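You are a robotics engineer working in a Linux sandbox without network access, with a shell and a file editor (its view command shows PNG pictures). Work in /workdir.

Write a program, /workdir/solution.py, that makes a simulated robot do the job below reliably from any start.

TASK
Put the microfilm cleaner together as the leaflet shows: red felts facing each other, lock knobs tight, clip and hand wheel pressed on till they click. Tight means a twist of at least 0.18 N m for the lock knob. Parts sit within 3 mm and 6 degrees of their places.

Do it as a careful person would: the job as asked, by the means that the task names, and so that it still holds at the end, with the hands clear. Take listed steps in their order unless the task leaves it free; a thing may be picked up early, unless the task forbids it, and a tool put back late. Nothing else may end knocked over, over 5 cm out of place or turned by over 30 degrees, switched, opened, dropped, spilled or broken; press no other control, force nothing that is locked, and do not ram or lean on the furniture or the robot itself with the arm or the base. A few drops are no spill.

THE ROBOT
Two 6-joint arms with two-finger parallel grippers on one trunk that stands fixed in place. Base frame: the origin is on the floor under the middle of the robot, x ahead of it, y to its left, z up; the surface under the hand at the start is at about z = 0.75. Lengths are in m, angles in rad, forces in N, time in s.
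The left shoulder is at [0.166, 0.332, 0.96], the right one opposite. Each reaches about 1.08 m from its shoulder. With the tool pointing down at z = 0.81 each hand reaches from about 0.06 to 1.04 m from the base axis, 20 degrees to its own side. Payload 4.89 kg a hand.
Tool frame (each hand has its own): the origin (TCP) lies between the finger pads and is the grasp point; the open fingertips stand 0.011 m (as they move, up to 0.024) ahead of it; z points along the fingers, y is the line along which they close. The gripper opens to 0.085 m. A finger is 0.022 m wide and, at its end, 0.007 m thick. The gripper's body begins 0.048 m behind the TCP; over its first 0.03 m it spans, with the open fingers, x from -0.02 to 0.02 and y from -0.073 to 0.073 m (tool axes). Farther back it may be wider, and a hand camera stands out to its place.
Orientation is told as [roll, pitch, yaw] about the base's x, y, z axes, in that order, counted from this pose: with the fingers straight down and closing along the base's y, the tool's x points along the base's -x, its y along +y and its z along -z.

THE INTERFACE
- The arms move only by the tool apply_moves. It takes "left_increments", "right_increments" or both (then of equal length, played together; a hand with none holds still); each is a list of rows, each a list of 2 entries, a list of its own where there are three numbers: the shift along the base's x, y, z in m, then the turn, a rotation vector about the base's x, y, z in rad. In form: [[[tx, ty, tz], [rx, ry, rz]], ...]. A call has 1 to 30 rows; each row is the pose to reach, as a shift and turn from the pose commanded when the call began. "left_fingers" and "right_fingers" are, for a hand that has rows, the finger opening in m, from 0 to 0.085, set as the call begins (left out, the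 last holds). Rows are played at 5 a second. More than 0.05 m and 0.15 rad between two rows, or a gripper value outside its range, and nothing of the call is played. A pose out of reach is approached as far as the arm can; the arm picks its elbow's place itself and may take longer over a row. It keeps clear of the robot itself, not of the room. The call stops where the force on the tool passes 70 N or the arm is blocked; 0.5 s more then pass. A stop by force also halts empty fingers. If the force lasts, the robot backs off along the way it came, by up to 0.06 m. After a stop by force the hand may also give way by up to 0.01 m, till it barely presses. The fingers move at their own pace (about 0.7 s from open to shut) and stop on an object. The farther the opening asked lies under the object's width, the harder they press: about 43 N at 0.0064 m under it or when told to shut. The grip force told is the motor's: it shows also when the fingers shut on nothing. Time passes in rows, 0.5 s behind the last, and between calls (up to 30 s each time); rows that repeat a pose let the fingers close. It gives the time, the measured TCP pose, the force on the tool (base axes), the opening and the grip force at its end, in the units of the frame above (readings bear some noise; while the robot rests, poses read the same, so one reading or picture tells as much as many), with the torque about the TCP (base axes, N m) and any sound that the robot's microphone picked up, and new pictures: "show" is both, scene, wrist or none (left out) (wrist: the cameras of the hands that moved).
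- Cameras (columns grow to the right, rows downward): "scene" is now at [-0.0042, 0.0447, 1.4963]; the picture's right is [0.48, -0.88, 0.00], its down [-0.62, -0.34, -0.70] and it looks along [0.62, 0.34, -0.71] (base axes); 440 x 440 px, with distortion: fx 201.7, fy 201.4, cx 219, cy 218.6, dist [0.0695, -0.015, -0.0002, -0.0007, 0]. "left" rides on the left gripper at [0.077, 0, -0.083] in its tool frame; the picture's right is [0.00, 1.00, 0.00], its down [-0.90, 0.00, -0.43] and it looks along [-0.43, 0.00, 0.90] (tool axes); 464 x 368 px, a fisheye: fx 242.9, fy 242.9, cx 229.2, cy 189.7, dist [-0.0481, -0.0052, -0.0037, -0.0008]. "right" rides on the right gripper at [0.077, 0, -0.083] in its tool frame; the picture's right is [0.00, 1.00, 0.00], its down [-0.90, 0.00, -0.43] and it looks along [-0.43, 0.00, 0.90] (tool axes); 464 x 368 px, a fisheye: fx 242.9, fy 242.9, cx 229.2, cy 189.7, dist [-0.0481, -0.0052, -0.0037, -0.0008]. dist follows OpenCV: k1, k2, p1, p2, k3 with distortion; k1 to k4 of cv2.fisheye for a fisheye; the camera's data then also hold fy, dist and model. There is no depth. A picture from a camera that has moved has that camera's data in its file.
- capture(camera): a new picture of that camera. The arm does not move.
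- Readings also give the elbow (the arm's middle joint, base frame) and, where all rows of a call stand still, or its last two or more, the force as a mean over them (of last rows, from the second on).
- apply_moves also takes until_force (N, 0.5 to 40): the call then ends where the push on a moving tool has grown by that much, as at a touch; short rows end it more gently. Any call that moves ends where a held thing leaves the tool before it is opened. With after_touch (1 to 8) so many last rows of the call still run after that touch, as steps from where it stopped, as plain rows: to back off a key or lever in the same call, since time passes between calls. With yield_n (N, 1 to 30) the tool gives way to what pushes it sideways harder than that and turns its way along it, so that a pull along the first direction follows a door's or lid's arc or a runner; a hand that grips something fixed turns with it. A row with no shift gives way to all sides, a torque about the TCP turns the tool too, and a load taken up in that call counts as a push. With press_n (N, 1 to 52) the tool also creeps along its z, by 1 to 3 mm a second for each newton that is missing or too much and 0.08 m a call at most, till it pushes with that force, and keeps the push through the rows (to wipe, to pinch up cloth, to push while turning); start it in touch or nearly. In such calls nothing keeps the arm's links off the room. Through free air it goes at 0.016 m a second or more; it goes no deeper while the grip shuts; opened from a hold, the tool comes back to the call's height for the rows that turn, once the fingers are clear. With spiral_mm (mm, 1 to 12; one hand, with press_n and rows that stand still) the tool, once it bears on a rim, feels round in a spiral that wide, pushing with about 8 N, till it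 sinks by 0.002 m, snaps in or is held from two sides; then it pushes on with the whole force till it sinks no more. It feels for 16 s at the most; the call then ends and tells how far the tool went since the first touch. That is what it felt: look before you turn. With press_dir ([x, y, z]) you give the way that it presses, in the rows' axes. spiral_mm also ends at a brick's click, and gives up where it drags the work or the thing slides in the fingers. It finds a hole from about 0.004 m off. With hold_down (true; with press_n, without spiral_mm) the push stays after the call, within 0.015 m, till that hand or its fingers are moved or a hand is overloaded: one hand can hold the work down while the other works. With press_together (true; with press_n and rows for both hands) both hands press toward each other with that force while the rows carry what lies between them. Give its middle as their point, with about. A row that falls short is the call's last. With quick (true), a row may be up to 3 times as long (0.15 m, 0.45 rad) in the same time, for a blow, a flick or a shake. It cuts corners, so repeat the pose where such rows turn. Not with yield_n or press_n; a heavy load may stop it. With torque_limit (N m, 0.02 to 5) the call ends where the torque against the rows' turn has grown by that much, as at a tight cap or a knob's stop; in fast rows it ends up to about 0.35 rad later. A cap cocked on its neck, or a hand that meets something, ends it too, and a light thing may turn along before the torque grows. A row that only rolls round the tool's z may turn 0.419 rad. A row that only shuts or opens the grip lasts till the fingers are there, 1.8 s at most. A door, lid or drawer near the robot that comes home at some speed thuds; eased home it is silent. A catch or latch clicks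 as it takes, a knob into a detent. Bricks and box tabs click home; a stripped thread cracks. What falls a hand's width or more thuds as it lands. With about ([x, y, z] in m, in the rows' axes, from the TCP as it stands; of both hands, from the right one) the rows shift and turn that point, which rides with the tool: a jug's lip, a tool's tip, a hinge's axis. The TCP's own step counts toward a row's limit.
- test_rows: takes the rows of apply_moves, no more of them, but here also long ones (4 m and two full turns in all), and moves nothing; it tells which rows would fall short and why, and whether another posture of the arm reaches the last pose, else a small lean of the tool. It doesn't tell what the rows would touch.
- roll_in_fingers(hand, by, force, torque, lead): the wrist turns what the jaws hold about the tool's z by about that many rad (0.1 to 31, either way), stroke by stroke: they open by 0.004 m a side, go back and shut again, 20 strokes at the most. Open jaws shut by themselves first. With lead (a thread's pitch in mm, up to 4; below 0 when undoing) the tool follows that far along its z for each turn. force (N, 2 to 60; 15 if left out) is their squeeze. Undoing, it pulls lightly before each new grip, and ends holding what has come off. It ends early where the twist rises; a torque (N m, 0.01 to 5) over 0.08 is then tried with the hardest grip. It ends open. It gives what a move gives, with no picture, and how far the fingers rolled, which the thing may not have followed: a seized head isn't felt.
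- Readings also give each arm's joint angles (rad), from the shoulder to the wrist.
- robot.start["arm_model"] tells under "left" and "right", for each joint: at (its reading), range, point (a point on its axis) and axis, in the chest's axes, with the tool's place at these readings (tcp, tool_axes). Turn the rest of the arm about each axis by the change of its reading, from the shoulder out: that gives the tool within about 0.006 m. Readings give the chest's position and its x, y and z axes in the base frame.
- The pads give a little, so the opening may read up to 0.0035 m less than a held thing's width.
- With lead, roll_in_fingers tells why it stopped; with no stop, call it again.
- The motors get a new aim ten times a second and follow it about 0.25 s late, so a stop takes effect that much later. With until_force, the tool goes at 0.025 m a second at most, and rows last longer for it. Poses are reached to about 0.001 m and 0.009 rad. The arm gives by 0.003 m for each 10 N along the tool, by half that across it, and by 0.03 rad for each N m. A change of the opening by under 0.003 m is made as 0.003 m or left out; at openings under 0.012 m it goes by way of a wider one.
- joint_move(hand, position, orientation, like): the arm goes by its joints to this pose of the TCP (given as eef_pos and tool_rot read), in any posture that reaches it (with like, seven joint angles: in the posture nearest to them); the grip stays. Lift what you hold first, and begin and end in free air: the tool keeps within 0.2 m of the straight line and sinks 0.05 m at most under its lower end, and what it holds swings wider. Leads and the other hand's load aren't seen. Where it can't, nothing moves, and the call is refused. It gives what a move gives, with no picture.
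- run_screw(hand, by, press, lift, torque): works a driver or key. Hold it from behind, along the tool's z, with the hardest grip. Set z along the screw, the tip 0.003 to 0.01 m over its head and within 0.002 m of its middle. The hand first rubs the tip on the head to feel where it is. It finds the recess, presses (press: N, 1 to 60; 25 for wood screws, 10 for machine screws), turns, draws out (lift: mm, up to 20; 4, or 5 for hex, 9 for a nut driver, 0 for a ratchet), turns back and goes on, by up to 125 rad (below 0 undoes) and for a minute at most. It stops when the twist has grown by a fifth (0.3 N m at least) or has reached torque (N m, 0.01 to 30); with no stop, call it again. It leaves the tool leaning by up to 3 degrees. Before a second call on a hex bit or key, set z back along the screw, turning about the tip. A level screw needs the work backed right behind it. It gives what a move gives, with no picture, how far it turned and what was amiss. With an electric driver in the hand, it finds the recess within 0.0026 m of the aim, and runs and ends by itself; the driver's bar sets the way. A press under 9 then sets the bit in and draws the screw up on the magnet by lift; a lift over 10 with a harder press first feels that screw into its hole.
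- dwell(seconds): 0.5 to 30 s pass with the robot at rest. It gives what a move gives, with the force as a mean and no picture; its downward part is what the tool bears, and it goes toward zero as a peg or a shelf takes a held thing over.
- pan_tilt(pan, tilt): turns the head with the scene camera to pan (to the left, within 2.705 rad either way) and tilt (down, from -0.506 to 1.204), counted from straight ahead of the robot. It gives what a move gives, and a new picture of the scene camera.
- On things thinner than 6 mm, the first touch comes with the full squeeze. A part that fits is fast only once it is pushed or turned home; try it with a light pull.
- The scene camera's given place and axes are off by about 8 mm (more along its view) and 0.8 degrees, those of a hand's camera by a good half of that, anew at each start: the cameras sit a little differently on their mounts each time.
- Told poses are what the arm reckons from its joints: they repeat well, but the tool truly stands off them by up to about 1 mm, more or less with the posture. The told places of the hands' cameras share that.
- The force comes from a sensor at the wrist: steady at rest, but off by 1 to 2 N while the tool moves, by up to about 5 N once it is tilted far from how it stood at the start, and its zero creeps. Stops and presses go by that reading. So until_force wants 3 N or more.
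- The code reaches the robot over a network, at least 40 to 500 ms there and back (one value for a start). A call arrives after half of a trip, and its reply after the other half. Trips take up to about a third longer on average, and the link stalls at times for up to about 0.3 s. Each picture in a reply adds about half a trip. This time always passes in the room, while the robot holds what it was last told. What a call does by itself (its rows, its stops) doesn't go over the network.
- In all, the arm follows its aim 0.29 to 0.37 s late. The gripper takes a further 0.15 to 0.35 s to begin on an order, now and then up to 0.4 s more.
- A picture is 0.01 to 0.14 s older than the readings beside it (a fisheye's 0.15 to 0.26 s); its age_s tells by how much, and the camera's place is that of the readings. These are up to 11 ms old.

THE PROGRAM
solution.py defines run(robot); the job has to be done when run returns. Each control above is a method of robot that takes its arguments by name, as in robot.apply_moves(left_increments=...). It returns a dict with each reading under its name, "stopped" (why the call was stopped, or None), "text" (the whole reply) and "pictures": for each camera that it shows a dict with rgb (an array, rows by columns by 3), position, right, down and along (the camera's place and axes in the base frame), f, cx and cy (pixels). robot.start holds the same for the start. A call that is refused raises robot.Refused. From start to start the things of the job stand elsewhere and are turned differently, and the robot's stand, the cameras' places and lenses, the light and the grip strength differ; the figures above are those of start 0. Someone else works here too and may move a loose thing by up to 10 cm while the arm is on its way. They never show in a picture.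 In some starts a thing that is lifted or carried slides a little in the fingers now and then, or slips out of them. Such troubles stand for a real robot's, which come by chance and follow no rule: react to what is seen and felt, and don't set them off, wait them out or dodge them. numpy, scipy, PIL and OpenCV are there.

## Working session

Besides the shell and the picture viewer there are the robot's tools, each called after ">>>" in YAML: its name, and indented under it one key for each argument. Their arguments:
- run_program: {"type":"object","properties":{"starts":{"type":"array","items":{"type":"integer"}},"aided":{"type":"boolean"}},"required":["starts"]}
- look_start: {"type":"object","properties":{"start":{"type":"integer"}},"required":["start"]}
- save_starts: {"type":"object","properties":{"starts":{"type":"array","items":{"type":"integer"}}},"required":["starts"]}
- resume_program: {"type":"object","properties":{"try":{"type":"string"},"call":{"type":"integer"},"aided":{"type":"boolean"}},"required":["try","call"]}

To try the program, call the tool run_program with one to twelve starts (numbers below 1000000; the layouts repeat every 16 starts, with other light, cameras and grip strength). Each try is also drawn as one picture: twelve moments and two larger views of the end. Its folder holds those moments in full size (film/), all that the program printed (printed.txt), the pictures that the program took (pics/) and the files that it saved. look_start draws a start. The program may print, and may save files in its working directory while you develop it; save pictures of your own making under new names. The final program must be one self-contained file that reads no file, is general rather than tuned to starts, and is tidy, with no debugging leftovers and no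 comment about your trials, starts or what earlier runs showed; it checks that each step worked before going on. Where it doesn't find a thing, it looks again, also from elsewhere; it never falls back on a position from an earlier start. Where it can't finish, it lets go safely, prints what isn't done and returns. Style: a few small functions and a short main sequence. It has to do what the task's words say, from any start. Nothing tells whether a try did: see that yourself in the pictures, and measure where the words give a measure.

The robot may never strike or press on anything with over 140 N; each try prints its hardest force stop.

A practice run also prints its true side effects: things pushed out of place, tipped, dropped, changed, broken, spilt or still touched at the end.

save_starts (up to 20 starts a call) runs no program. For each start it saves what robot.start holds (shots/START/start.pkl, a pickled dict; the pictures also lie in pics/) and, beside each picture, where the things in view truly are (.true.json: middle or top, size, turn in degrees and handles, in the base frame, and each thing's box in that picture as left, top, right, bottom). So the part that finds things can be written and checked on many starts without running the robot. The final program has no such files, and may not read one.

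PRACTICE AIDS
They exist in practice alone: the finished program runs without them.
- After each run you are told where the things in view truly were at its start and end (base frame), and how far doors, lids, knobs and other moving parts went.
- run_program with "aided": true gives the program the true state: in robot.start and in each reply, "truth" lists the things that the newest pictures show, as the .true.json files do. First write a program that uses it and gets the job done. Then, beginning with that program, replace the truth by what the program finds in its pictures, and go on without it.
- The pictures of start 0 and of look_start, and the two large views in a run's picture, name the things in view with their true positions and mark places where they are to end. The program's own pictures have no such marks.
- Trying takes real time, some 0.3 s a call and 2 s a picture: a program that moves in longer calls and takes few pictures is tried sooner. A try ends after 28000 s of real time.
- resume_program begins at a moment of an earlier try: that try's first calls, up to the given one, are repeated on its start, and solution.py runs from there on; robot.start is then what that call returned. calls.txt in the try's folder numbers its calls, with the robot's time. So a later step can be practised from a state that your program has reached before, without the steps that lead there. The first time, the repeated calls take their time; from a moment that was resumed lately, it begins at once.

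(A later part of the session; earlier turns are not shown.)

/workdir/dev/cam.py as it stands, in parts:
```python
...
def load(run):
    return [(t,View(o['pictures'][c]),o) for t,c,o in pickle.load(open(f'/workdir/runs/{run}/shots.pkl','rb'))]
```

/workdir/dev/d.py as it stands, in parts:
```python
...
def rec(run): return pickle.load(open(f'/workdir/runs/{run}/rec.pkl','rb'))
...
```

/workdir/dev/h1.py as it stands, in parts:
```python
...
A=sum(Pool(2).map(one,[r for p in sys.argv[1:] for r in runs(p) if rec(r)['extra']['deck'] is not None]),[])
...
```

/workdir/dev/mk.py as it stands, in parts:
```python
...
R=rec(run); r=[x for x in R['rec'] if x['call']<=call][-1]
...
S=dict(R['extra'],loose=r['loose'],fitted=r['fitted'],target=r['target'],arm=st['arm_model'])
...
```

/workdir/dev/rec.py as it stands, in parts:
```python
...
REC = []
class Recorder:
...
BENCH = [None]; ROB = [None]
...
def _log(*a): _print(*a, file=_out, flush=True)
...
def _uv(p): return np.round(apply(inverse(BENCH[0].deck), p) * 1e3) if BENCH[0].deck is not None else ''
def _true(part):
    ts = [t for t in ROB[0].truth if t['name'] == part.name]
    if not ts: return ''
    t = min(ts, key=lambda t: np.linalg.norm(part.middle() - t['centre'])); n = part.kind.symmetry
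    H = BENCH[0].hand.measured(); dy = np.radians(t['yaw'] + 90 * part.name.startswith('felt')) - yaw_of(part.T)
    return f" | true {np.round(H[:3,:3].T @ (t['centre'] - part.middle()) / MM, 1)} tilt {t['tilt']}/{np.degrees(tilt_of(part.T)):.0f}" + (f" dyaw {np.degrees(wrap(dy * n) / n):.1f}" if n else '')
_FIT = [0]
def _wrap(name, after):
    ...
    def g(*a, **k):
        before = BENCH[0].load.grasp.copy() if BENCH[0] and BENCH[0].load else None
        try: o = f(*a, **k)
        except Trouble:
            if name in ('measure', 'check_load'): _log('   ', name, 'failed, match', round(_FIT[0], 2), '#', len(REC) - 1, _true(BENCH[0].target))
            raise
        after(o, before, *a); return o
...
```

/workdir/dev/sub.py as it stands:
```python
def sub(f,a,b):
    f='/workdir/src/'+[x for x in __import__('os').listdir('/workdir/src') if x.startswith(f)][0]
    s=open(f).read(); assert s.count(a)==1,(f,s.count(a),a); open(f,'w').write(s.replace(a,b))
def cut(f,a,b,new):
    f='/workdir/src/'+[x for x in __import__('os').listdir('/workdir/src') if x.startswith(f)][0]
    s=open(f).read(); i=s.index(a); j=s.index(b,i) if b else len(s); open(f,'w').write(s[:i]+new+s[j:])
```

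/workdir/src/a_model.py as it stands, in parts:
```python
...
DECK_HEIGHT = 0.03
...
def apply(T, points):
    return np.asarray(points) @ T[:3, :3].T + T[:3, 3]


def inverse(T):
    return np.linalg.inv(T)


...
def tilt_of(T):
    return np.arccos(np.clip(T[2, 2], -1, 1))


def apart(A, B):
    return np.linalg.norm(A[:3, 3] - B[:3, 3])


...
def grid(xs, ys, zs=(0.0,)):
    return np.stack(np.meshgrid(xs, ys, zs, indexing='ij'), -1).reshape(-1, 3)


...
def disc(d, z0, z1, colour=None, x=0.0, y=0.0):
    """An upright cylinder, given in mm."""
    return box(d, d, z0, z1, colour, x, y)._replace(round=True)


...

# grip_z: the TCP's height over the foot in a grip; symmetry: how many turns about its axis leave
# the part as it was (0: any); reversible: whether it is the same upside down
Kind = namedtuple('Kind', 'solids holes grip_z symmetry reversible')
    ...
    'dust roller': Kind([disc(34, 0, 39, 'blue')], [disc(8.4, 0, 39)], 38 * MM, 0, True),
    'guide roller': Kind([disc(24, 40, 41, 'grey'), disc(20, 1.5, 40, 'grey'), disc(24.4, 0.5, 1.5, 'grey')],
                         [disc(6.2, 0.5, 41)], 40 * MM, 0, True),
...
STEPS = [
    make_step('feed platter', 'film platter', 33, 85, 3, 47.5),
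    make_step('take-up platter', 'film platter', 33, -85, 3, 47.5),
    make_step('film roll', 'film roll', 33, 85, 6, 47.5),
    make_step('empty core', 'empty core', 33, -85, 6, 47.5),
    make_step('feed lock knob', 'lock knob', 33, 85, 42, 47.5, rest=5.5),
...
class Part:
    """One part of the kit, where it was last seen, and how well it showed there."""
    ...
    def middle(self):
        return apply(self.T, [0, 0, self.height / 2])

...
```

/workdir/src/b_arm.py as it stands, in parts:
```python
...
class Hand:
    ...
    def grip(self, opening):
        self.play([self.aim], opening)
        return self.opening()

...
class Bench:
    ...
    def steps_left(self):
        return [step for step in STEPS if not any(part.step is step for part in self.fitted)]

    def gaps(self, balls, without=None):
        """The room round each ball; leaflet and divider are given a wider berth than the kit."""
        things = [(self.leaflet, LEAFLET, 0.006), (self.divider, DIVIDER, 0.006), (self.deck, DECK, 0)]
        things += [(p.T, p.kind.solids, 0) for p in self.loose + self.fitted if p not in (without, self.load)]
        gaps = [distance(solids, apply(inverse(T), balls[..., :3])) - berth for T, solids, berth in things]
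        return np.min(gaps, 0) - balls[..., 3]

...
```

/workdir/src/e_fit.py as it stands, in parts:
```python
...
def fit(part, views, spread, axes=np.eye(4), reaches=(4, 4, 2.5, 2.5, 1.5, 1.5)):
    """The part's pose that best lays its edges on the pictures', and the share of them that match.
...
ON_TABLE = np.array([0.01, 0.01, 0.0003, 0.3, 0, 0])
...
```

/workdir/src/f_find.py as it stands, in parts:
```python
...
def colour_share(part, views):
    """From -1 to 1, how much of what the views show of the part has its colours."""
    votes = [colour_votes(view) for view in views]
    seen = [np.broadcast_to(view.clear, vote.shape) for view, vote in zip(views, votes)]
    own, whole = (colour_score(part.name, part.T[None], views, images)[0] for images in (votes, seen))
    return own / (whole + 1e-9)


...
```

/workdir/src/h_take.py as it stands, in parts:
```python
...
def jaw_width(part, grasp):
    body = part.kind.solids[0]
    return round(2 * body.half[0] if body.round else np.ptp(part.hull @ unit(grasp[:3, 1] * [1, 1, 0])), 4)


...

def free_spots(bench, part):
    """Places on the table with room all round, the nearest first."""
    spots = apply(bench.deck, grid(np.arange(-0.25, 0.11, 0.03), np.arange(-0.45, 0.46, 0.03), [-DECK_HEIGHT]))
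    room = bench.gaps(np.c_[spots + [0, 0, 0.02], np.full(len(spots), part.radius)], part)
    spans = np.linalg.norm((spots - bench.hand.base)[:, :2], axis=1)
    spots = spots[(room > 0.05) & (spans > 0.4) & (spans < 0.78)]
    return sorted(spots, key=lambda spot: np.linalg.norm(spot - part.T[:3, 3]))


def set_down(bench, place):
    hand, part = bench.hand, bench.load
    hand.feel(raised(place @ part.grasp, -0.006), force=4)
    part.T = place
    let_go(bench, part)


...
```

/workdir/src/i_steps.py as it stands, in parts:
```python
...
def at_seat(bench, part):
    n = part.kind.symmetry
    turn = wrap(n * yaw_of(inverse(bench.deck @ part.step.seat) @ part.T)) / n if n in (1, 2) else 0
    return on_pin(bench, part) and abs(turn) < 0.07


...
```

```bash
cd /workdir; for f in rec fake mk d sub h1 g1 g2 v5; do echo "#### $f"; cat dev/$f.py; done; ls dev/x
```

```text
#### rec


# ---------------------------------------------------------------- DEV recorder
import pickle as _pickle, time as _time, traceback as _tb, sys as _sys
REC = []
class Recorder:
    def __init__(s, robot):
        s._r = robot; s.start = robot.start; s.Refused = robot.Refused; s.last = robot.start; s.truth = robot.start.get('truth', []); s.n = 0
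    def __getattr__(s, name):
        f = getattr(s._r, name)
        def call(**kw):
            s.n += 1
            o = f(**kw)
            if name == 'capture':
                s.truth = o.get('truth', []); fr = _sys._getframe(2); b = BENCH[0]
                REC.append(dict(tag=fr.f_code.co_name, pic=o['pictures'][kw['camera']], truth=s.truth, call=s.n,
                                loose=[(p.name, p.T.copy(), p.score) for p in b.loose], fitted=[(p.name, p.T.copy()) for p in b.fitted],
                                target=b.target and (b.target.name, b.target.T.copy(), b.target.grasp),
                                state={k: v for k, v in s.last.items() if k.startswith('left') or k == 'clock'}))
            elif name != 'test_rows':
                s.last = o
                if o.get('heard'): _log('   [heard]', o['clock'], o['heard'])
                F = np.linalg.norm(o['left_force'])
                if F > 30: _log('   [force]', o['clock'], o['left_force'], _sys._getframe(3).f_code.co_name, _sys._getframe(4).f_code.co_name)
            return o
        return call
BENCH = [None]; ROB = [None]
_out = open('log.txt', 'w'); _print = print
def _log(*a): _print(*a, file=_out, flush=True)
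def print(*a):
    r = ROB[0]; b = BENCH[0]
    s = ' '.join(map(str, a)).replace('the arm was stopped in', '').replace('(left hand)', '')
    _log('!!', s, 'call', r.n, 't', r.last['clock'], _uv(r.last['left_eef_pos']))
    if 'put together' not in s: _print(s[:200 if 'Not done' in s else 70])
def _uv(p): return np.round(apply(inverse(BENCH[0].deck), p) * 1e3) if BENCH[0].deck is not None else ''
def _true(part):
    ts = [t for t in ROB[0].truth if t['name'] == part.name]
    if not ts: return ''
    t = min(ts, key=lambda t: np.linalg.norm(part.middle() - t['centre'])); n = part.kind.symmetry
    H = BENCH[0].hand.measured(); dy = np.radians(t['yaw'] + 90 * part.name.startswith('felt')) - yaw_of(part.T)
    return f" | true {np.round(H[:3,:3].T @ (t['centre'] - part.middle()) / MM, 1)} tilt {t['tilt']}/{np.degrees(tilt_of(part.T)):.0f}" + (f" dyaw {np.degrees(wrap(dy * n) / n):.1f}" if n else '')
_FIT = [0]
def _wrap(name, after):
    f = globals()[name]
    def g(*a, **k):
        before = BENCH[0].load.grasp.copy() if BENCH[0] and BENCH[0].load else None
        try: o = f(*a, **k)
        except Trouble:
            if name in ('measure', 'check_load'): _log('   ', name, 'failed, match', round(_FIT[0], 2), '#', len(REC) - 1, _true(BENCH[0].target))
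            raise
        after(o, before, *a); return o
    globals()[name] = g
def _slide(before, b):
    D = b.load.grasp; G = inverse(before) @ D
    return '' if np.allclose(before, D) else f"SLID {np.round(apply(inverse(D), [0,0,0]) * 1e3 - apply(inverse(before), [0,0,0]) * 1e3, 1)} rot {np.round(np.degrees(Rotation.from_matrix(G[:3,:3]).as_rotvec()), 1)}"
_wrap('fit', lambda o, _, *a: _FIT.__setitem__(0, o[1]))
_wrap('inspect', lambda o, _, b, name, spot: _log(f"{name} t {b.hand.reply['clock']} call {ROB[0].n} #{len(REC) - 1} spot {_uv(spot)} ->", o and (f"{_uv(o.middle())} views {len(o.views)}" + _true(o)), 'loose', len(b.loose)))
_wrap('measure', lambda o, _, p, v: _log('    measure', round(_FIT[0], 2), _true(p)))
_wrap('check_load', lambda o, before, b: _log('    load', round(_FIT[0], 2), f'#{len(REC) - 1}', _slide(before, b), _true(b.load)))
_wrap('lower', lambda o, _, b, seat, step: _log('    lower', o, np.round((b.hand.measured() - seat @ b.load.grasp)[:3, 3] / MM - [0, 0, step.rest / MM], 1), 'call', ROB[0].n))
_wrap('twist', lambda o, _, h, ax: _log('    twist', o, h.reply['left_ft_torque'], round(h.roll(h.aim), 2)))
_wrap('sits_right', lambda o, _, b, p, v: _log('    sits', o, round(_FIT[0], 2), f'#{len(REC) - 1}', _true(p)))
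_wrap('ferry_plan', lambda o, _, b, p, s: _log('    ferry', round(tilt_of(p.T @ o[0]), 2), round(tilt_of(o[1] @ o[0]), 2), _uv(o[1][:3, 3])))
_wrap('calibrate', lambda o, _, *a: _log('calibrated', np.round(o[0] * 1e3, 1), round(o[2], 2)))
_Bench = Bench
def Bench(hand):
    BENCH[0] = _Bench(hand); return BENCH[0]
_run = run
def run(robot):
    r = ROB[0] = Recorder(robot); t0 = _time.process_time()
    try:
        _run(r)
    except Exception:
        _log(_tb.format_exc()); _print(_tb.format_exc()[-400:])
    b = BENCH[0]; _log('END clock', r.last['clock'], 'cpu', round(_time.process_time() - t0, 1))
    _pickle.dump(dict(rec=REC, extra=dict(mount=b.hand.mount, deck=b.deck, leaflet=b.leaflet, divider=b.divider, gains=b.gains)), open('rec.pkl', 'wb'))
#### fake
"""kinematic dry run: python3 dev/fake.py lay|rand|tumble first last"""
from d import *
from multiprocessing import Pool
LAY=pickle.load(open('dev/lays.pkl','rb'))
def one(a):
    mode,s=a; g=src(); P=g['Part']; rng=np.random.default_rng(s)
    class R:
        class Refused(Exception): pass
    st=pickle.load(open(f'shots/{s%16}/start.pkl','rb')); r=R(); r.start=dict(st)
    hand=g['Hand'](r); b=g['Bench'](hand); L=LAY[s%16]
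    c=([t['centre'] for t in L if t['name']=='cleaner deck']+[[0.61,0.4]])[0]
    b.deck=pose(c[0],c[1],0.78); b.divider=b.deck@pose(0.333)
    b.leaflet=([pose(*t['centre'][:2],0.75,np.radians(t['yaw']+90))@pose(-0.0965) for t in L if t['name']=='leaflet']+[b.deck@pose(0.1225,0,-0.03)])[0]@LEAFLET_SLOPE
    b.loose=[P(t['name'],tpart(t).T) for t in L if t['name'] in KINDS]
    def free(p,gap):
        h=apply(p.T,p.hull); return b.gaps(np.c_[h,0*h[:,0]],p).min()>gap and not any(p.overlaps(q) for q in b.loose if q is not p)
    if mode=='rand':
        b.loose=[]
        for k in STEPS:
            while True:
                p=P(k.name,b.deck@pose(rng.uniform(-.235,.285),rng.uniform(-.52,.52),-.03,rng.uniform(-PI,PI)))
                if free(p,0.022) and distance([box(200,490,-50,50,x=220)],apply(inverse(b.deck)@p.T,p.hull)).min()>0: break
            b.loose.append(p)
    if mode=='tumble':
        for p in b.loose:
            if p.name in('pad clip','film platter'): continue
            T0=p.T
            for _ in range(100):
                sp=rng.integers(4)*PI/2 if p.name.startswith('felt') else rng.choice([0,PI])
                tip=PI/2 if p.name!='hand wheel' else 2.55
                p.T=p.resting(pose(*T0[:3,3]+rng.normal(size=3)*0.03,rng.uniform(-PI,PI),tip)@pose(yaw=sp if p.name!='hand wheel' else PI))
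                if free(p,0.01): break
    out=[]; hi=[0]; rows=[0]
    def play(poses,opening=None,**o):
        prev=hand.aim
        for T in poses:
            an=np.linalg.norm(Rotation.from_matrix(T[:3,:3]@prev[:3,:3].T).as_rotvec())
            assert apart(T,prev)<0.05 and an<(0.419 if apart(T,prev)<0.002 else 0.15),(apart(T,prev),an); prev=T
            if np.linalg.norm(hand.balls(T,0.05)[0,:3]-hand.base)>0.808 or abs(hand.roll(T))>2.9: out.append('SLACK')
        rows[0]+=len(poses)+3; hand.aim=poses[-1]
        if b.load: hi[0]=max(hi[0],max(T[2,3] for T in poses)-b.load.kind.grip_z-0.75)
        if opening is not None: hand.reply['left_opening']=opening if opening>0 or not b.target or 'press' in sys._getframe(3).f_code.co_name else b.target.width
        hand.heard='snap'; return 'torque_limit' in o
    hand.play=play; hand.measured=lambda:hand.aim; hand.look=lambda:None
    def locate(bench,step):
        p=min([p for p in b.loose if p.name==step.name],key=lambda p:apart(p.T,b.deck@step.seat)); n=0
        for T in g['viewpoints'](b,p.middle()):
            b.travel(T,OPEN); n+=1
            if mode!='tumble': break
        if n<(3 if mode=='tumble' else 1): out.append('NOVIEW')
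        return p
    def check_seat(bench,p): b.travel(raised(hand.aim,0.02),0.06); b.loose.remove(p); b.fitted.append(p)
    fe=g['ferry']
    def ferry(bench,p,seat): fe(bench,p,seat); out.append(f"F:{p.name.split()[-1][:4]}{tilt_of(p.grasp):.1f}"+(str((np.round(apply(inverse(b.deck),p.middle())*1e3),round(yaw_of(p.T),2),[(round(hand.roll(p.T@G),2),round(b.room([p.T@G],.048,p),3),round(b.room([g['seats'](b,p.step)[0]@G],.034,p),3)) for G,_ in g['grasps'](p,True)])).replace('np.float64','') if os.environ.get('V') else ''))
    tr=b.travel
    def travel(goal,opening=None):
        try: tr(goal,opening)
        except g['Trouble']:
            w=max(hand.opening(),opening or 0); f=lambda T:(np.round(apply(inverse(b.deck),T[:3,3])*1e3),round(tilt_of(T),2),round(hand.roll(T),2),round(b.room([T],w)*1e3,1))
            if os.environ.get('V'): [print(f(T)) for T in b.route(goal,0,w,.013)[0]]
            out.append(f"<{sys._getframe(1).f_code.co_name} {f(hand.aim)} -> {f(goal)} {[round(b.route(goal,k,w,.013)[1]*1e3,1) for k in (0,.08,.16,.26)]}>".replace('np.float64','').replace('array','')); raise
    b.travel=travel
    def pr(*a):
        out.append('['+' '.join(a)+' '+str(np.round(apply(inverse(b.deck),b.target.middle())[:2]*1e3))+']'); p=b.target; p.T=b.deck@p.step.seat; b.load=None; b.loose.remove(p); b.fitted.append(p)
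    g.update(locate=locate,check_seat=check_seat,ferry=ferry,measure=lambda *a:None,check_load=lambda *a:None,twist=lambda *a:True,print=pr)
    t0=time.time(); hand.aim=b.deck@camera_at(-0.02,0.38,0.33,0,0.2)
    try: g['assemble'](b)
    except g['Trouble'] as e: out.append(str(e))
    return f"{s} {' '.join(out)} | hi {hi[0]*1e3:.0f} t {rows[0]/5:.0f} cpu {time.time()-t0:.0f}"
for s in Pool(2).imap(one,[(sys.argv[1],s) for s in range(int(sys.argv[2]),int(sys.argv[3]))]): print(s)
#### mk
"""python3 dev/mk.py RUN CALL exp.py : solution.py that takes up RUN's state at CALL and runs exp(bench)"""
from d import *
import base64
run,call,exp=sys.argv[1],int(sys.argv[2]),sys.argv[3]
R=rec(run); r=[x for x in R['rec'] if x['call']<=call][-1]
s=int(run.split('start')[1]); st=pickle.load(open(f'shots/{s%16}/start.pkl','rb'))
S=dict(R['extra'],loose=r['loose'],fitted=r['fitted'],target=r['target'],arm=st['arm_model'])
def L(x): return x.tolist() if isinstance(x,(np.ndarray,np.generic)) else {k:L(v) for k,v in x.items()} if isinstance(x,dict) else [L(v) for v in x] if isinstance(x,(list,tuple)) else x
code=''.join(open(f).read() for f in sorted(glob.glob('src/*.py')))+open('dev/rec.py').read()+f"\nS={L(S)!r}\n"+'''
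def _run(robot):
    robot.start = dict(robot.start); robot.start.setdefault('arm_model', S['arm']); robot.start.setdefault('chest position', [0, 0, 0.96])
    if 'left_eef_pos' not in robot.start: robot.start.update(robot.dwell(seconds=0.5))
    robot.last = robot.start
    b = Bench(Hand(robot)); A = np.array
    b.hand.mount, b.deck, b.leaflet, b.divider, b.gains = A(S['mount']), A(S['deck']), A(S['leaflet']), A(S['divider']), A(S['gains'], np.float32)
    b.loose = [Part(n, A(T), s) for n, T, s in S['loose']]; b.fitted = [Part(n, A(T)) for n, T in S['fitted']]
    for p, k in zip(b.fitted, STEPS): p.step = k
    if S['target']:
        n, T, G = S['target']; p = min([p for p in b.loose if p.name == n] or [Part(n, A(T))], key=lambda p: apart(p.T, A(T)))
        b.target = p; p.step = STEPS[len(b.fitted)]
        if G is not None: p.grasp = A(G); p.width = jaw_width(p, p.grasp)
    exp(b)
def tell(b, name, what=''):
    b.hand.look(); h = b.hand.reply
    _log(what, [(np.round(apply(inverse(b.deck), t['centre']) * 1e3, 1).tolist(), t['yaw'], t['tilt']) for t in ROB[0].truth if t['name'] == name], 'hand', _uv(h['left_eef_pos']), h['left_force'], h['left_ft_torque'], h['left_opening'], 'call', ROB[0].n)
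'''+open(exp).read()
open('solution.py','w').write(code)
#### d
import sys,pickle,glob,time,os
sys.path.insert(0,'/workdir/dev')
import numpy as np, cv2
from vw import grid as sheet
np.set_printoptions(precision=2,suppress=True,linewidth=170)
def src(*names):
    g={}
    fs=sorted(glob.glob('/workdir/src/*.py'))
    exec(compile(''.join(open(f).read() for f in fs),'sol','exec'),g); return g
globals().update({k:v for k,v in src().items() if not k.startswith('__')})
def rec(run): return pickle.load(open(f'/workdir/runs/{run}/rec.pkl','rb'))
def runs(prefix): return sorted([os.path.basename(os.path.dirname(f)) for f in glob.glob(f'/workdir/runs/{prefix}*/rec.pkl')],key=lambda s:(s[:3],int(s.split('start')[1].split('_')[0])))
def hand_of(pic):
    A=np.array([pic['right'],pic['down'],pic['along']]).T; u,_,v=np.linalg.svd(A); A=u@v
    a=np.radians(25.3); L=np.array([[0,1,0],[np.cos(a),0,np.sin(a)],[np.sin(a),0,-np.cos(a)]]).T
    T=np.eye(4); T[:3,:3]=A@L.T; T[:3,3]=pic['position']-T[:3,:3]@CAMERA; return T
def state_pose(st):
    r,p,y=st['left_tool_rot']; return pose(*st['left_eef_pos'],y,p,r)
def view(r,mount=np.zeros(6)): return View(r['pic'],mount,state_pose(r['state']),r['state']['left_opening'])
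def tpart(t):
    k=KINDS[t['name']]; p=Part(t['name'],np.eye(4)); c=t['centre']
    p.T=pose(c[0],c[1],c[2]-p.height/2 if t['foot_top_z'][0]>0.7505 else 0.75,np.radians(t['yaw']+(90 if t['name'].startswith('felt') else 0))); return p
def overlay(v,part,f=3,half=60,marks=None):
    c=v.project(part.middle()); M=np.array([[f,0,f*(half-c[0])],[0,f,f*(half-c[1])]])
    im=cv2.warpAffine(u8(v.rgb),M,(2*half*f,2*half*f),flags=cv2.INTER_CUBIC)
    P,_=edge_points(v,part.kind,part.T)
    for q in v.project(apply(part.T,P)): cv2.circle(im,tuple(np.round((M@[*q,1])*16).astype(int)),14,(0,255,0),-1,cv2.LINE_AA,4)
    return im
def u8(a): return np.clip(a,0,255).astype(np.uint8)

class B: pass
CAL=pickle.load(open('/workdir/dev/cal010.pkl','rb'))
def scene(run):
    R=rec(run); m,D=CAL[run] if run in CAL else (R['extra']['mount'],R['extra']['deck'])
    b=B(); b.deck=D; b.fitted=[]; b.loose=[]; b.mount=m
    v0=view([r for r in R['rec'] if r['tag'] in('over','cal')][0],m); b.leaflet=find_leaflet(v0,D); b.divider=D@pose(0.334)
    return R,b

def bench_at(R,i):
    e=R['extra']; b=B(); b.deck,b.leaflet,b.divider,b.mount=e["deck"],e["leaflet"],e["divider"],e['mount']
    r=R["rec"][i]; b.loose=[Part(n,T,s) for n,T,s in r['loose']]; b.fitted=[Part(n,T) for n,T in r['fitted']]
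    return b,view(r,b.mount),r
#### sub
def sub(f,a,b):
    f='/workdir/src/'+[x for x in __import__('os').listdir('/workdir/src') if x.startswith(f)][0]
    s=open(f).read(); assert s.count(a)==1,(f,s.count(a),a); open(f,'w').write(s.replace(a,b))
def cut(f,a,b,new):
    f='/workdir/src/'+[x for x in __import__('os').listdir('/workdir/src') if x.startswith(f)][0]
    s=open(f).read(); i=s.index(a); j=s.index(b,i) if b else len(s); open(f,'w').write(s[:i]+new+s[j:])
#### h1
"""find_in_place: positives and negatives"""
from d import *
from multiprocessing import Pool
def one(run):
    R=rec(run); out=[]; Q=R['rec'][:130]
    for i,r in enumerate(Q):
        three=r['tag']=='inspect' and i>2 and Q[i-1]['tag']==Q[i-2]['tag']=='inspect' and Q[i-3]['tag']!='inspect'
        if r['tag']!='check_seat' and not three: continue
        b,v,r=bench_at(R,i); V=[view(Q[k],b.mount) for k in range(i-2*three,i+1)]; truth=sum((Q[k]['truth'] for k in range(i-2*three,i+1)),[]); F=b.fitted; n=len(F)
        for k,step in enumerate(STEPS):
            if k<n and not (k==6 and n==7): continue
            p=Part(step.name,b.deck@step.seat); vs=[x for x in V if in_sight(p,x)]
            if len(vs)<1+three: continue
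            b.fitted=F if k>=n else F[:-1]+[Part('felt pad block',b.deck@STEPS[7].seat)]*(r['tag']=='check_seat')
            ts=[t for t in truth if t['name']==step.name and np.linalg.norm(p.middle()-t['centre'])<0.007]
            f=find_in_place(b,step,V); vs=[unhidden(b,p,x) for x in vs]
            if f is None: p.T,m=fit(p,vs,ON_TABLE)
            else: p=f; m=fit(p,vs,ON_TABLE)[1]
            e=np.linalg.norm(p.middle()-ts[0]['centre'])*1e3 if ts else 0
            dy=np.degrees(wrap(np.radians(ts[0]['yaw'])-yaw_of(p.T))) if ts and k==11 else 0
            out.append((run[-2:],i,k,bool(ts),f is not None,m,colour_share(p,vs),len(vs),f is not None and at_seat(b,f.T,step),e,dy,k<n))
    return out
A=sum(Pool(2).map(one,[r for p in sys.argv[1:] for r in runs(p) if rec(r)['extra']['deck'] is not None]),[])
for k,s in enumerate(STEPS):
    P=np.array([(a[5],a[6],a[9]) for a in A if a[2]==k and a[3]]); N=np.array([a[5:7] for a in A if a[2]==k and not a[3]]+[(0,-1)])
    print(f'{s.words:18}',len(P),'min',P[:,:2].min(0),'med',np.median(P[:,:2],0),'err',P[:,2].max().round(1),'| neg',len(N),N.max(0))
for a in A:
    if a[3]!=a[4] or a[3] and not a[8] or abs(a[10])>2.5: print([round(float(x),2) if isinstance(x,(float,np.floating)) else x for x in a])
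#### g1
"""recall of the survey and of first glances"""
from d import *
from multiprocessing import Pool
def one(run):
    R=rec(run); idx=[i for i,r in enumerate(R['rec']) if r['tag']=='survey'][:5]
    b,_,_=bench_at(R,idx[0]); T={}
    for i in idx:
        _,v,r=bench_at(R,i); observe(b,v)
        for t in r['truth']:
            if t['name'] in KINDS: T[(t['name'],tuple(np.round(t['centre'],2)))]=t
    near=lambda p,t:p.name==t['name'] and np.linalg.norm(p.middle()-t['centre'])<0.012
    miss=[(t['name'],np.round(apply(inverse(b.deck),t['centre'])[:2]*1e3)) for t in T.values() if not any(near(p,t) for p in b.loose)]
    false=[(p.name,np.round(apply(inverse(b.deck),p.middle())[:2]*1e3)) for p in b.loose if not any(near(p,t) for t in T.values())]
    gl=[]
    for i,r in enumerate(R['rec'][:140]):
        if r['tag']=='inspect' and R['rec'][i-1]['tag']!='inspect':
            b,v,r=bench_at(R,i); name=STEPS[len(b.fitted)].name; c=apply(v.hand,[-0.02,0,-0.15])
            ts=[t for t in r['truth'] if t['name']==name and t['tilt']==0 and t['foot_top_z'][0]<0.752 and np.linalg.norm((t['centre']-c)[:2])<0.08 and in_sight(tpart(t),v)]
            if ts and not any(near(p,t) for p in observe(b,v) for t in ts): gl.append((i,name))
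    return f"{run} gains {b.gains} miss {miss} false {false} glance {gl}".replace('array','')
for s in Pool(2).imap(one,[r for p in sys.argv[1:] for r in runs(p) if rec(r)['extra']['deck'] is not None]): print(s)
#### g2
from d import *
PAL=np.array([(110,70,50),(0,160,160),(255,255,255),(0,0,0),(255,255,0),(200,170,90),(255,128,0),(255,0,0),(0,0,255)],np.uint8)
ims=[]
for a in sys.argv[1:]:
    run,i,name=a.split(':'); R=rec(run); b,v,r=bench_at(R,int(i)); t=min([t for t in r['truth'] if name in t['name']],key=lambda t:np.linalg.norm((t['centre']-v.hand[:3,3])[:2])); p=tpart(t); name=p.name
    vo=evidence(b,v); lab=PAL[colour_votes(v.rgb*b.gains).argmax(0)]; lab[np.abs(vo).max(0)==0]//=3
    whole=surface(name)[2].sum(); T,m=fit(p,[v],ON_TABLE)
    print(a,'colour',colour_score(name,T[None],[v],[vo])/whole,'unmasked',colour_score(name,T[None],[v],[colour_votes(v.rgb*b.gains)*v.clear])/whole,'match',round(m,2),'spots',[np.round((s-p.middle())[:2]*1e3) for s in hot_spots(b,p,[v],[vo],np.array([p.height/2]))])
    o=overlay(v,p,3,40); v.rgb=lab.astype(np.float32); ims.append(np.vstack([o,overlay(v,p,3,40)]))
cv2.imwrite('/tmp/a.png',np.hstack(ims)[...,::-1])
#### v5
from d import *
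ims=[]
for a in sys.argv[1:]:
    run,idx=a.split(':'); R=rec(run)
    for i in idx.split(','):
        b,v,r=bench_at(R,int(i)); im=u8(v.rgb).copy(); cv2.putText(im,f"{run[-2:]} #{i} {r['tag']} c{r['call']}",(5,15),0,0.5,(255,255,0),1); ims.append(im)
n=int(os.environ.get('N',4))
while len(ims)%n: ims.append(ims[0]*0)
cv2.imwrite('/tmp/a.png',np.vstack([np.hstack(ims[i:i+n]) for i in range(0,len(ims),n)])[...,::-1])
wheel.py
```

```bash
cd /workdir; python3 - <<'E'
import re
def rep(f,*ps):
    s=open(f).read()
    for a,b in ps:
        assert a in s,(f,a); s=s.replace(a,b)
    open(f,'w').write(s)
rep('dev/rec.py',
 ("target=b.target and (b.target.name, b.target.T.copy(), b.target.grasp),","trail={k: (p.name, p.T.copy(), p.grasp) for k, p in b.trail.items()}, done=[p.step.words for p in b.fitted], load=b.load and (b.load.name, b.load.T.copy(), b.load.grasp),"),
 ("_true(BENCH[0].target))","_true(a[0] if name == 'measure' else a[0].load))"),
 ("lambda o, _, b, name, spot: _log(f\"{name} t","lambda o, _, b, step, spot: _log(f\"{step.words} t"),
 ("_wrap('sits_right', lambda o, _, b, p, v: _log('    sits', o, round(_FIT[0], 2), f'#{len(REC) - 1}', _true(p)))",
  "_wrap('find_in_place', lambda o, _, b, s, v: _log('    in place', s.words, len(v), o and (at_seat(b, o), round(colour_share(o, o.views), 2), round(fit(o, o.views, ON_TABLE)[1], 2), _true(o)), f'#{len(REC) - 1}'))"),
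 ("_log('    ferry', round(tilt_of(p.T @ o[0]), 2), round(tilt_of(o[1] @ o[0]), 2), _uv(o[1][:3, 3])))","_log('    ferry', p.name, o and (round(tilt_of(p.T @ o[0]), 2), round(tilt_of(o[1] @ o[0]), 2), _uv(o[1][:3, 3]))))"),
 (", gains=b.gains",""))
rep('dev/fake.py',
 ("opening if opening>0 or not b.target or 'press' in sys._getframe(3).f_code.co_name else b.target.width","opening if opening>0 or not held or 'press' in sys._getframe(3).f_code.co_name else held[0].width"),
 ("hand.heard='snap'; return","hand.fast|='press' in sys._getframe(2).f_code.co_name; return"),
 ("out=[]; hi=[0]; rows=[0]","out=[]; hi=[0]; rows=[0]; held=[]; gr=g['grip']\n    def grip(b_,p,G): held[:]=[p]; gr(b_,p,G)"),
 ("        return p\n    def check_seat","        p.step=step; b.trail[step.words]=p; return p\n    def check_seat"),
 ("b.loose.remove(p); b.fitted.append(p)\n    fe=","g['accept'](b,p)\n    fe="),
 ("def ferry(bench,p,seat): fe(bench,p,seat); out.append(f\"F:{p.name.split()[-1][:4]}{tilt_of(p.grasp):.1f}\"","def ferry(bench,p): fe(bench,p); q=held[0]; out.append(f\"F{'' if q is p else 'n'}:{q.name.split()[-1][:4]}{tilt_of(q.grasp):.1f}\""),
 ("        out.append('['+' '.join(a)+' '+str(np.round(apply(inverse(b.deck),b.target.middle())[:2]*1e3))+']'); p=b.target;","        p=b.trail[b.steps_left()[0].words]; out.append('['+' '.join(a)+' '+str(np.round(apply(inverse(b.deck),p.middle())[:2]*1e3))+']');"),
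 ("g.update(locate=locate,","g.update(grip=grip,measure_deck=lambda *a:True,doubt_felts=lambda *a:None,locate=locate,"))
rep('dev/mk.py',
 ("target=r['target'],","trail=r.get('trail',{}),load=r.get('load'),"),
 (", b.gains = "," = "),(", A(S['gains'], np.float32)",""),
 ("""    if S['target']:
        n, T, G = S['target']; p = min([p for p in b.loose if p.name == n] or [Part(n, A(T))], key=lambda p: apart(p.T, A(T)))
        b.target = p; p.step = STEPS[len(b.fitted)]
        if G is not None: p.grasp = A(G); p.width = jaw_width(p, p.grasp)
""","""    for k, (n, T, G) in S['trail'].items():
        p = min([p for p in b.loose if p.name == n and apart(p.T, A(T)) < 0.001] or [Part(n, A(T))], key=lambda p: apart(p.T, A(T)))
        b.trail[k] = p; p.step = [s for s in STEPS if s.words == k][0]
        if G is not None: p.grasp = A(G); p.width = jaw_width(p, p.grasp)
        if S['load'] and p.step is b.steps_left()[0]: b.load = p
"""),("S=dict(R['extra'],","R['extra'].pop('gains',0); S=dict(R['extra'],"))
rep('dev/g1.py',(" gains {b.gains}",""))
rep('dev/h1.py',("at_seat(b,f.T,step)","at_seat(b,f)"))
E
time python3 dev/fake.py lay 0 16; time python3 dev/fake.py tumble 0 16
```

```text
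0 F:plat0.3 F:knob0.3 [guide roller: the part cannot be reached [-27. 408.]] F:whee0.1 | hi 106 t 359 cpu 8
1 [guide roller: the part cannot be reached [244. 341.]] | hi 106 t 291 cpu 5
2 F:roll0.3 [guide roller: the part cannot be reached [ 51. 428.]] | hi 98 t 310 cpu 5
3 F:knob0.5 F:bloc0.5 [guide roller: the part cannot be reached [-140.  386.]] | hi 98 t 330 cpu 8
4 F:knob0.3 [guide roller: the part cannot be reached [207. 265.]] | hi 98 t 314 cpu 6
5 F:bloc0.2 [guide roller: the part cannot be reached [222. 380.]] | hi 106 t 320 cpu 7
6 F:knob0.1 [guide roller: the part cannot be reached [ 81. 236.]] | hi 106 t 315 cpu 6
7 F:core0.2 F:knob0.3 [guide roller: the part cannot be reached [110. 422.]] | hi 98 t 345 cpu 8
8 F:core0.2 F:bloc0.0 [guide roller: the part cannot be reached [262. 257.]] F:whee0.3 | hi 98 t 350 cpu 10
9 F:bloc0.0 [guide roller: the part cannot be reached [ 85. 250.]] | hi 106 t 310 cpu 7
10 [guide roller: the part cannot be reached [ 51. 401.]] | hi 106 t 293 cpu 5
11 [guide roller: the part cannot be reached [-46. 229.]] | hi 106 t 298 cpu 6
12 [guide roller: the part cannot be reached [278. 306.]] | hi 106 t 297 cpu 4
13 [guide roller: the part cannot be reached [-39. 386.]] F:whee0.1 | hi 106 t 311 cpu 5
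14 F:roll0.1 F:bloc0.2 [guide roller: the part cannot be reached [-159.  319.]] | hi 106 t 328 cpu 9
15 [guide roller: the part cannot be reached [ 88. 402.]] | hi 98 t 294 cpu 5
0 F:plat0.3 F:roll1.0 F:core1.0 F:knob1.8 F:knob0.5 F:knob0.5 F:bloc1.0 F:bloc0.8 F:roll0.8 [guide roller: the part cannot be reached [-66. 405.]] F:whee2.1 F:whee0.8 | hi 106 t 798 cpu 27
1 F:roll1.6 F:roll0.8 F:core0.8 F:knob0.5 F:knob1.0 F:bloc0.8 F:bloc1.8 F:bloc1.6 F:bloc1.0 F:roll1.0 [guide roller: the part cannot be reached [240. 377.]] F:whee2.1 F:whee0.8 | hi 106 t 836 cpu 27
2 F:roll0.8 F:core0.8 F:knob0.5 F:knob1.8 F:knob1.6 F:knob1.6 F:knob1.6 F:knob1.6 F:knob1.6 F:knob1.6 F:knob1.6 F:knob1.6 F:knob1.6 F:knob1.6 F:knob1.6 the take-up lock knob could not be fitted | hi 90 t 636 cpu 33
3 F:roll1.0 F:core0.8 [feed lock knob: the part cannot be reached [286. 261.]] F:knob1.6 F:knob1.0 [far felt: the part cannot be reached [ 276. -287.]] F:bloc1.6 F:bloc1.0 F:roll1.6 F:roll0.8 [guide roller: the part cannot be reached [-116.  386.]] F:whee2.1 F:whee0.8 | hi 98 t 712 cpu 26
4 F:roll1.0 F:core0.8 F:knob1.8 F:knob0.8 F:knob1.6 F:knob0.8 F:bloc1.0 F:bloc0.8 F:roll1.0 [guide roller: the part cannot be reached [191. 263.]] F:whee2.1 F:whee0.8 | hi 98 t 793 cpu 24
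5 F:roll0.8 F:core1.0 F:knob0.5 F:knob1.0 F:bloc1.0 F:bloc1.0 F:roll0.8 [guide roller: the part cannot be reached [210. 346.]] F:whee2.1 F:whee0.8 | hi 106 t 724 cpu 19
6 F:roll0.8 F:core0.8 F:knob0.8 F:knob1.8 F:knob1.0 F:bloc1.0 F:bloc0.8 F:roll0.8 [guide roller: the part cannot be reached [102. 261.]] F:whee2.1 F:whee0.8 | hi 98 t 752 cpu 21
7 F:roll0.8 F:core0.8 F:knob0.5 F:knob1.6 F:knob0.8 F:bloc0.8 F:bloc1.0 F:roll0.8 [guide roller: the part cannot be reached [144. 426.]] F:whee2.4 F:whee0.8 | hi 98 t 767 cpu 21
8 F:roll0.8 F:core0.8 F:knob0.5 F:knob0.8 F:bloc1.6 F:bloc0.8 F:bloc0.8 F:roll0.8 [guide roller: the part cannot be reached [292. 266.]] F:whee2.6 F:whee2.1 F:whee0.8 | hi 98 t 779 cpu 25
9 F:roll0.8 F:core0.8 F:knob1.6 F:knob0.5 F:knob0.8 F:bloc1.6 F:bloc0.8 F:bloc1.6 F:bloc1.0 F:roll0.8 [guide roller: the part cannot be reached [115. 278.]] F:whee2.1 F:whee0.8 | hi 106 t 825 cpu 23
10 F:roll0.8 F:core0.8 F:knob1.6 F:knob0.8 F:knob0.5 F:bloc1.0 F:bloc1.0 F:roll0.8 [guide roller: the part cannot be reached [ 28. 397.]] F:whee2.1 F:whee1.0 | hi 98 t 764 cpu 22
11 F:roll0.8 F:core0.8 F:knob1.8 F:knob0.8 F:knob0.5 F:bloc1.0 F:bloc1.6 F:bloc0.8 F:roll0.8 [guide roller: the part cannot be reached [  4. 206.]] F:whee2.1 F:whee0.8 | hi 98 t 790 cpu 24
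12 F:roll1.6 F:roll0.8 F:core0.8 F:knob0.8 F:knob1.0 F:bloc1.0 F:bloc1.0 F:roll0.8 [guide roller: the part cannot be reached [278. 300.]] F:whee2.4 F:whee1.0 | hi 106 t 762 cpu 22
13 F:roll0.8 F:core0.8 F:knob1.0 F:knob0.5 F:bloc0.8 F:bloc0.8 F:roll0.8 [guide roller: the part cannot be reached [ -7. 368.]] F:whee2.1 F:whee0.8 | hi 98 t 717 cpu 21
14 F:roll1.0 F:core0.8 F:knob0.8 F:knob0.5 F:bloc0.8 F:bloc1.0 F:roll1.6 F:roll0.8 [guide roller: the part cannot be reached [-78. 313.]] F:whee2.1 F:whee0.8 | hi 106 t 759 cpu 24
15 F:roll1.0 F:core0.8 F:knob0.5 F:knob0.5 F:bloc1.6 F:bloc1.6 F:bloc1.0 F:bloc0.8 F:roll0.8 [guide roller: the part cannot be reached [ 51. 472.]] F:whee2.6 F:whee1.0 | hi 98 t 793 cpu 23
real	0m53.172s
user	1m44.125s
sys	0m0.280s

real	3m11.338s
user	6m18.924s
sys	0m0.349s
```

```bash
cd /workdir/dev; python3 - <<'E'
from sub import *
sub('a',"Kind([disc(24, 40, 41, 'grey'), disc(20, 1.5, 40, 'grey'), disc(24.4, 0.5, 1.5, 'grey')],","Kind([disc(20, 1.5, 40, 'grey'), disc(24, 40, 41, 'grey'), disc(24.4, 0.5, 1.5, 'grey')],")
sub('a',"# grip_z: the TCP's height over the foot in a grip; symmetry: how many turns about its axis leave\n# the part as it was (0: any); reversible: whether it is the same upside down",
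"# solids: the first is the one that the jaws take; grip_z: the TCP's height over the foot in a grip;\n# symmetry: how many turns about its axis leave the part as it was (0: any); reversible: whether it\n# is the same upside down")
E
cd ..; time python3 dev/fake.py lay 0 16; V=1 python3 dev/fake.py tumble 2 3 | cut -c1-2500
```

```text
0 F:plat0.3 F:knob0.3 F:whee0.1 | hi 106 t 379 cpu 9
1  | hi 106 t 312 cpu 6
2 F:roll0.3 | hi 98 t 330 cpu 6
3 F:knob0.5 F:bloc0.5 | hi 98 t 349 cpu 9
4 F:knob0.3 F:roll0.3 | hi 106 t 354 cpu 8
5 F:bloc0.2 | hi 106 t 340 cpu 7
6 F:knob0.1 | hi 106 t 333 cpu 7
7 F:core0.2 F:knob0.3 | hi 106 t 363 cpu 9
8 F:core0.2 F:bloc0.0 F:roll0.6 F:whee0.3 | hi 98 t 398 cpu 12
9 F:bloc0.0 | hi 106 t 328 cpu 8
10  | hi 106 t 312 cpu 6
11  | hi 106 t 317 cpu 6
12 F:roll0.1 | hi 106 t 335 cpu 6
13 F:whee0.1 | hi 106 t 329 cpu 6
14 F:roll0.1 F:bloc0.2 | hi 106 t 346 cpu 9
15  | hi 98 t 313 cpu 6
2 F:roll0.8(array([  50., -420.,  -13.]), (-2.59), [((-2.14), (0.049), (0.004)), ((-1.62), (0.049), (0.004)), ((-1.09), (0.049), (0.004)), ((-0.57), (0.049), (0.004)), ((-0.05), (0.049), (0.004)), ((0.48), (0.049), (0.004)), ((1.0), (0.049), (-0.0)), ((1.52), (0.049), (-0.159)), ((2.05), (0.049), (0.004)), ((2.57), (0.049), (0.004)), ((3.09), (-0.295), (0.004)), ((-2.66), (0.049), (0.004))]) F:core0.8(array([-70., 420., -13.]), (0.86), [((-0.05), (0.049), (0.004)), ((0.47), (0.049), (0.004)), ((1.0), (0.045), (0.004)), ((1.52), (0.04), (0.004)), ((2.04), (0.041), (0.004)), ((2.57), (0.049), (0.004)), ((3.09), (-0.292), (-0.292)), ((-2.67), (0.049), (0.004)), ((-2.14), (0.045), (0.004)), ((-1.62), (0.04), (0.004)), ((-1.1), (0.041), (0.004)), ((-0.57), (0.049), (0.004))]) F:knob0.5(array([ 50., 270., -21.]), (-1.54), [((-2.14), (0.021), (0.006)), ((-1.62), (0.021),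 (0.006)), ((-1.09), (0.021), (0.006)), ((-0.57), (0.021), (0.006)), ((-0.05), (0.021), (0.006)), ((0.48), (0.021), (0.006)), ((1.0), (0.021), (-0.0)), ((1.52), (0.021), (-0.159)), ((2.05), (0.021), (0.006)), ((2.57), (0.021), (0.006)), ((3.09), (-0.295), (0.006)), ((-2.66), (0.021), (0.006))]) F:knob1.8(array([-169., -120.,  -14.]), (3.13), []) F:knob1.6(array([-169., -120.,  -14.]), (3.13), []) F:knob1.6(array([-169., -120.,  -14.]), (3.13), []) F:knob1.6(array([-169., -120.,  -14.]), (3.13), []) F:knob1.6(array([-169., -120.,  -14.]), (3.13), []) F:knob1.6(array([-169., -120.,  -14.]), (3.13), []) F:knob1.6(array([-169., -120.,  -14.]), (3.13), []) F:knob1.6(array([-169., -120.,  -14.]), (3.13), []) F:knob1.6(array([-169., -120.,  -14.]), (3.13), []) F:knob1.6(array([-169., -120.,  -14.]), (3.13), []) F:knob1.6(array([-169., -120.,  -14.]), (3.13), []) F:knob1.6(array([-169., -120.,  -14.]), (3.13), []) the take-up lock knob could not be fitted | hi 90 t 636 cpu 38
real	1m0.972s
user	1m57.278s
sys	0m0.539s
```

```bash
cd /workdir; time python3 dev/g1.py 013 015
```

```text
013_start64 miss [] false [] glance [(38, 'lock knob'), (44, 'lock knob'), (51, 'lock knob'), (62, 'felt pad block'), (75, 'dust roller'), (97, 'hand wheel')]
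013_start65 miss [] false [] glance [(34, 'lock knob'), (40, 'lock knob'), (51, 'felt pad block'), (73, 'hand wheel')]
013_start66 miss [] false [] glance [(68, 'guide roller'), (74, 'hand wheel')]
013_start67 miss [] false [] glance [(43, 'lock knob'), (49, 'felt pad block'), (60, 'felt pad block'), (72, 'dust roller'), (84, 'hand wheel')]
015_start68 miss [] false [] glance [(44, 'lock knob'), (51, 'felt pad block'), (58, 'felt pad block'), (69, 'dust roller'), (74, 'guide roller')]
015_start69 miss [] false [] glance [(29, 'empty core'), (40, 'lock knob'), (51, 'felt pad block'), (57, 'felt pad block'), (85, 'pad clip'), (92, 'dust roller'), (104, 'hand wheel')]
015_start70 miss [] false [] glance [(52, 'lock knob'), (63, 'felt pad block'), (85, 'hand wheel')]
015_start71 miss [] false [] glance [(29, 'empty core'), (34, 'empty core'), (49, 'lock knob'), (55, 'felt pad block'), (62, 'felt pad block'), (69, 'pad clip'), (81, 'guide roller'), (88, 'hand wheel')]
015_start72 miss [] false [] glance [(33, 'empty core'), (46, 'lock knob'), (102, 'felt pad block'), (108, 'pad clip')]
015_start73 miss [] false [] glance [(34, 'lock knob'), (45, 'lock knob'), (51, 'felt pad block'), (57, 'felt pad block'), (62, 'felt pad block'), (74, 'dust roller'), (86, 'guide roller'), (92, 'hand wheel')]
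015_start74 miss [] false [] glance [(24, 'film roll'), (35, 'lock knob'), (51, 'felt pad block')]
015_start75 miss [] false [] glance [(28, 'film roll'), (44, 'lock knob'), (66, 'dust roller'), (72, 'guide roller'), (79, 'hand wheel')]
015_start77 miss [] false [] glance [(29, 'empty core')]
015_start78 miss [] false [] glance [(28, 'film roll'), (39, 'lock knob'), (45, 'lock knob'), (51, 'felt pad block'), (57, 'felt pad block'), (64, 'felt pad block')]
015_start79 miss [] false [] glance [(53, 'felt pad block')]
real	1m28.898s
user	2m43.553s
sys	0m2.786s
```

```bash
cd /workdir/dev; python3 - <<'E'
from sub import *
cut('h',"def free_spots","def set_down",'''def free_spots(bench, part):
    """Places on the table with room all round: the nearest first, or for a fallen part the roomiest."""
    spots = apply(bench.deck, grid(np.arange(-0.25, 0.11, 0.03), np.arange(-0.45, 0.46, 0.03), [-DECK_HEIGHT]))
    room = bench.gaps(np.c_[spots + [0, 0, 0.02], np.full(len(spots), part.radius)], part)
    spans = np.linalg.norm((spots - bench.hand.base)[:, :2], axis=1)
    costs = np.linalg.norm(spots - part.T[:3, 3], axis=1) - 4 * room.clip(max=0.11) * (tilt_of(part.T) > 1)
    return [spots[i] for i in np.argsort(costs) if room[i] > 0.05 and 0.4 < spans[i] < 0.78]


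''')
s=open('g1.py').read()
s=s.replace("            if ts and not any","            for p in b.loose: p.score*=p.name!=name\n            if ts and not any")
open('g1.py','w').write(s)
E
cd ..; time python3 dev/fake.py tumble 0 16;  time python3 dev/g1.py 013 015
```

```text
0 F:plat0.3 F:roll1.0 F:core1.0 F:knob1.8 F:knob0.5 F:knob0.5 F:bloc1.0 F:bloc0.8 F:roll0.8 F:roll1.0 F:whee2.1 F:whee0.8 | hi 106 t 855 cpu 28
1 F:roll1.6 F:roll0.8 F:core0.8 F:knob0.5 F:knob1.0 F:bloc0.8 F:bloc1.8 F:bloc1.6 F:bloc1.0 F:roll1.0 F:roll1.0 F:whee2.1 F:whee1.0 | hi 106 t 903 cpu 28
2 F:roll0.8 F:core0.8 F:knob0.5 F:knob1.8 F:knob1.0 F:bloc1.0 F:bloc0.8 F:roll0.8 F:roll1.6 F:roll1.0 F:whee2.1 F:whee0.8 | hi 98 t 854 cpu 28
3 F:roll1.0 F:core0.8 [feed lock knob: the part cannot be reached [286. 261.]] F:knob1.6 F:knob0.8 [far felt: the part cannot be reached [ 276. -287.]] F:bloc1.6 F:bloc1.0 F:roll1.6 F:roll0.8 F:roll0.5 F:whee2.1 F:whee0.8 | hi 126 t 765 cpu 28
4 F:roll1.0 F:core0.8 F:knob1.8 F:knob0.8 F:knob1.6 F:knob0.8 F:bloc0.8 F:bloc0.8 F:roll1.0 F:roll1.3 F:roll1.0 F:whee2.1 F:whee0.8 | hi 98 t 886 cpu 30
5 F:roll0.8 F:core1.0 F:knob0.5 F:knob0.8 F:bloc1.0 F:bloc1.0 F:roll0.8 F:roll1.0 F:whee2.1 F:whee0.8 | hi 106 t 789 cpu 22
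6 F:roll0.8 F:core0.8 F:knob0.8 F:knob1.8 F:knob1.6 F:knob1.0 F:bloc1.0 F:bloc0.8 F:roll0.8 F:roll1.0 F:whee2.1 F:whee0.8 | hi 98 t 835 cpu 27
7 F:roll0.8 F:core0.8 F:knob0.5 F:knob1.6 F:knob0.8 F:bloc0.8 F:bloc1.0 F:roll0.8 F:roll1.0 F:whee2.4 F:whee0.8 | hi 98 t 830 cpu 27
8 F:roll0.8 F:core0.8 F:knob0.5 F:knob0.8 F:bloc1.6 F:bloc0.8 F:bloc0.8 F:roll0.8 [guide roller: the part cannot be reached [292. 266.]] F:whee2.6 F:whee2.1 F:whee0.8 | hi 98 t 776 cpu 30
9 F:roll0.8 F:core0.8 F:knob1.6 F:knob0.5 F:knob0.8 F:bloc1.6 F:bloc1.0 F:bloc1.6 F:bloc1.0 F:roll0.8 F:roll1.0 F:whee2.1 F:whee0.8 | hi 106 t 893 cpu 27
10 F:roll0.8 F:core0.8 F:knob1.6 F:knob1.0 F:knob0.5 F:bloc1.0 F:bloc1.0 F:roll0.8 F:roll1.0 F:whee2.1 F:whee1.0 | hi 98 t 822 cpu 26
11 F:roll0.8 F:core0.8 F:knob1.8 F:knob0.8 F:knob0.5 F:bloc1.0 F:bloc1.6 F:bloc0.8 F:roll0.8 F:roll1.6 F:roll1.0 F:whee2.1 F:whee0.8 | hi 98 t 872 cpu 30
12 F:roll1.6 F:roll0.8 F:core0.8 F:knob0.8 F:knob1.0 F:bloc1.0 F:bloc0.8 F:roll0.8 [guide roller: the part cannot be reached [278. 300.]] F:whee2.4 F:whee0.8 | hi 106 t 761 cpu 26
13 F:roll0.8 F:core0.8 F:knob1.0 F:knob0.5 F:bloc0.8 F:bloc0.8 F:roll0.8 F:roll1.0 F:whee2.1 F:whee0.8 | hi 98 t 785 cpu 24
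14 F:roll1.0 F:core0.8 F:knob0.8 F:knob0.5 F:bloc1.0 F:bloc1.0 F:roll1.6 F:roll0.8 F:roll1.0 F:whee2.1 F:whee0.8 | hi 106 t 819 cpu 28
15 F:roll1.0 F:core0.8 F:knob0.5 F:knob0.5 F:bloc1.6 F:bloc1.0 F:bloc0.8 F:roll0.8 F:roll1.0 F:whee2.6 F:whee1.0 | hi 106 t 816 cpu 25
013_start64 miss [] false [] glance []
013_start65 miss [] false [] glance []
013_start66 miss [] false [] glance []
013_start67 miss [] false [] glance [(43, 'lock knob')]
015_start68 miss [] false [] glance []
015_start69 miss [] false [] glance []
015_start70 miss [] false [] glance []
015_start71 miss [] false [] glance []
015_start72 miss [] false [] glance []
015_start73 miss [] false [] glance []
015_start74 miss [] false [] glance []
015_start75 miss [] false [] glance []
015_start77 miss [] false [] glance []
015_start78 miss [] false [] glance []
015_start79 miss [] false [] glance []
real	3m40.127s
user	7m11.496s
sys	0m0.493s

real	1m20.961s
user	2m29.771s
sys	0m2.554s
```

```bash
cd /workdir; cat src/*.py dev/rec.py > solution.py; python3 -c "import ast;ast.parse(open('solution.py').read())"; python3 -m pyflakes solution.py 2>&1 | head
```

```text
python3.13: No module named pyflakes
```

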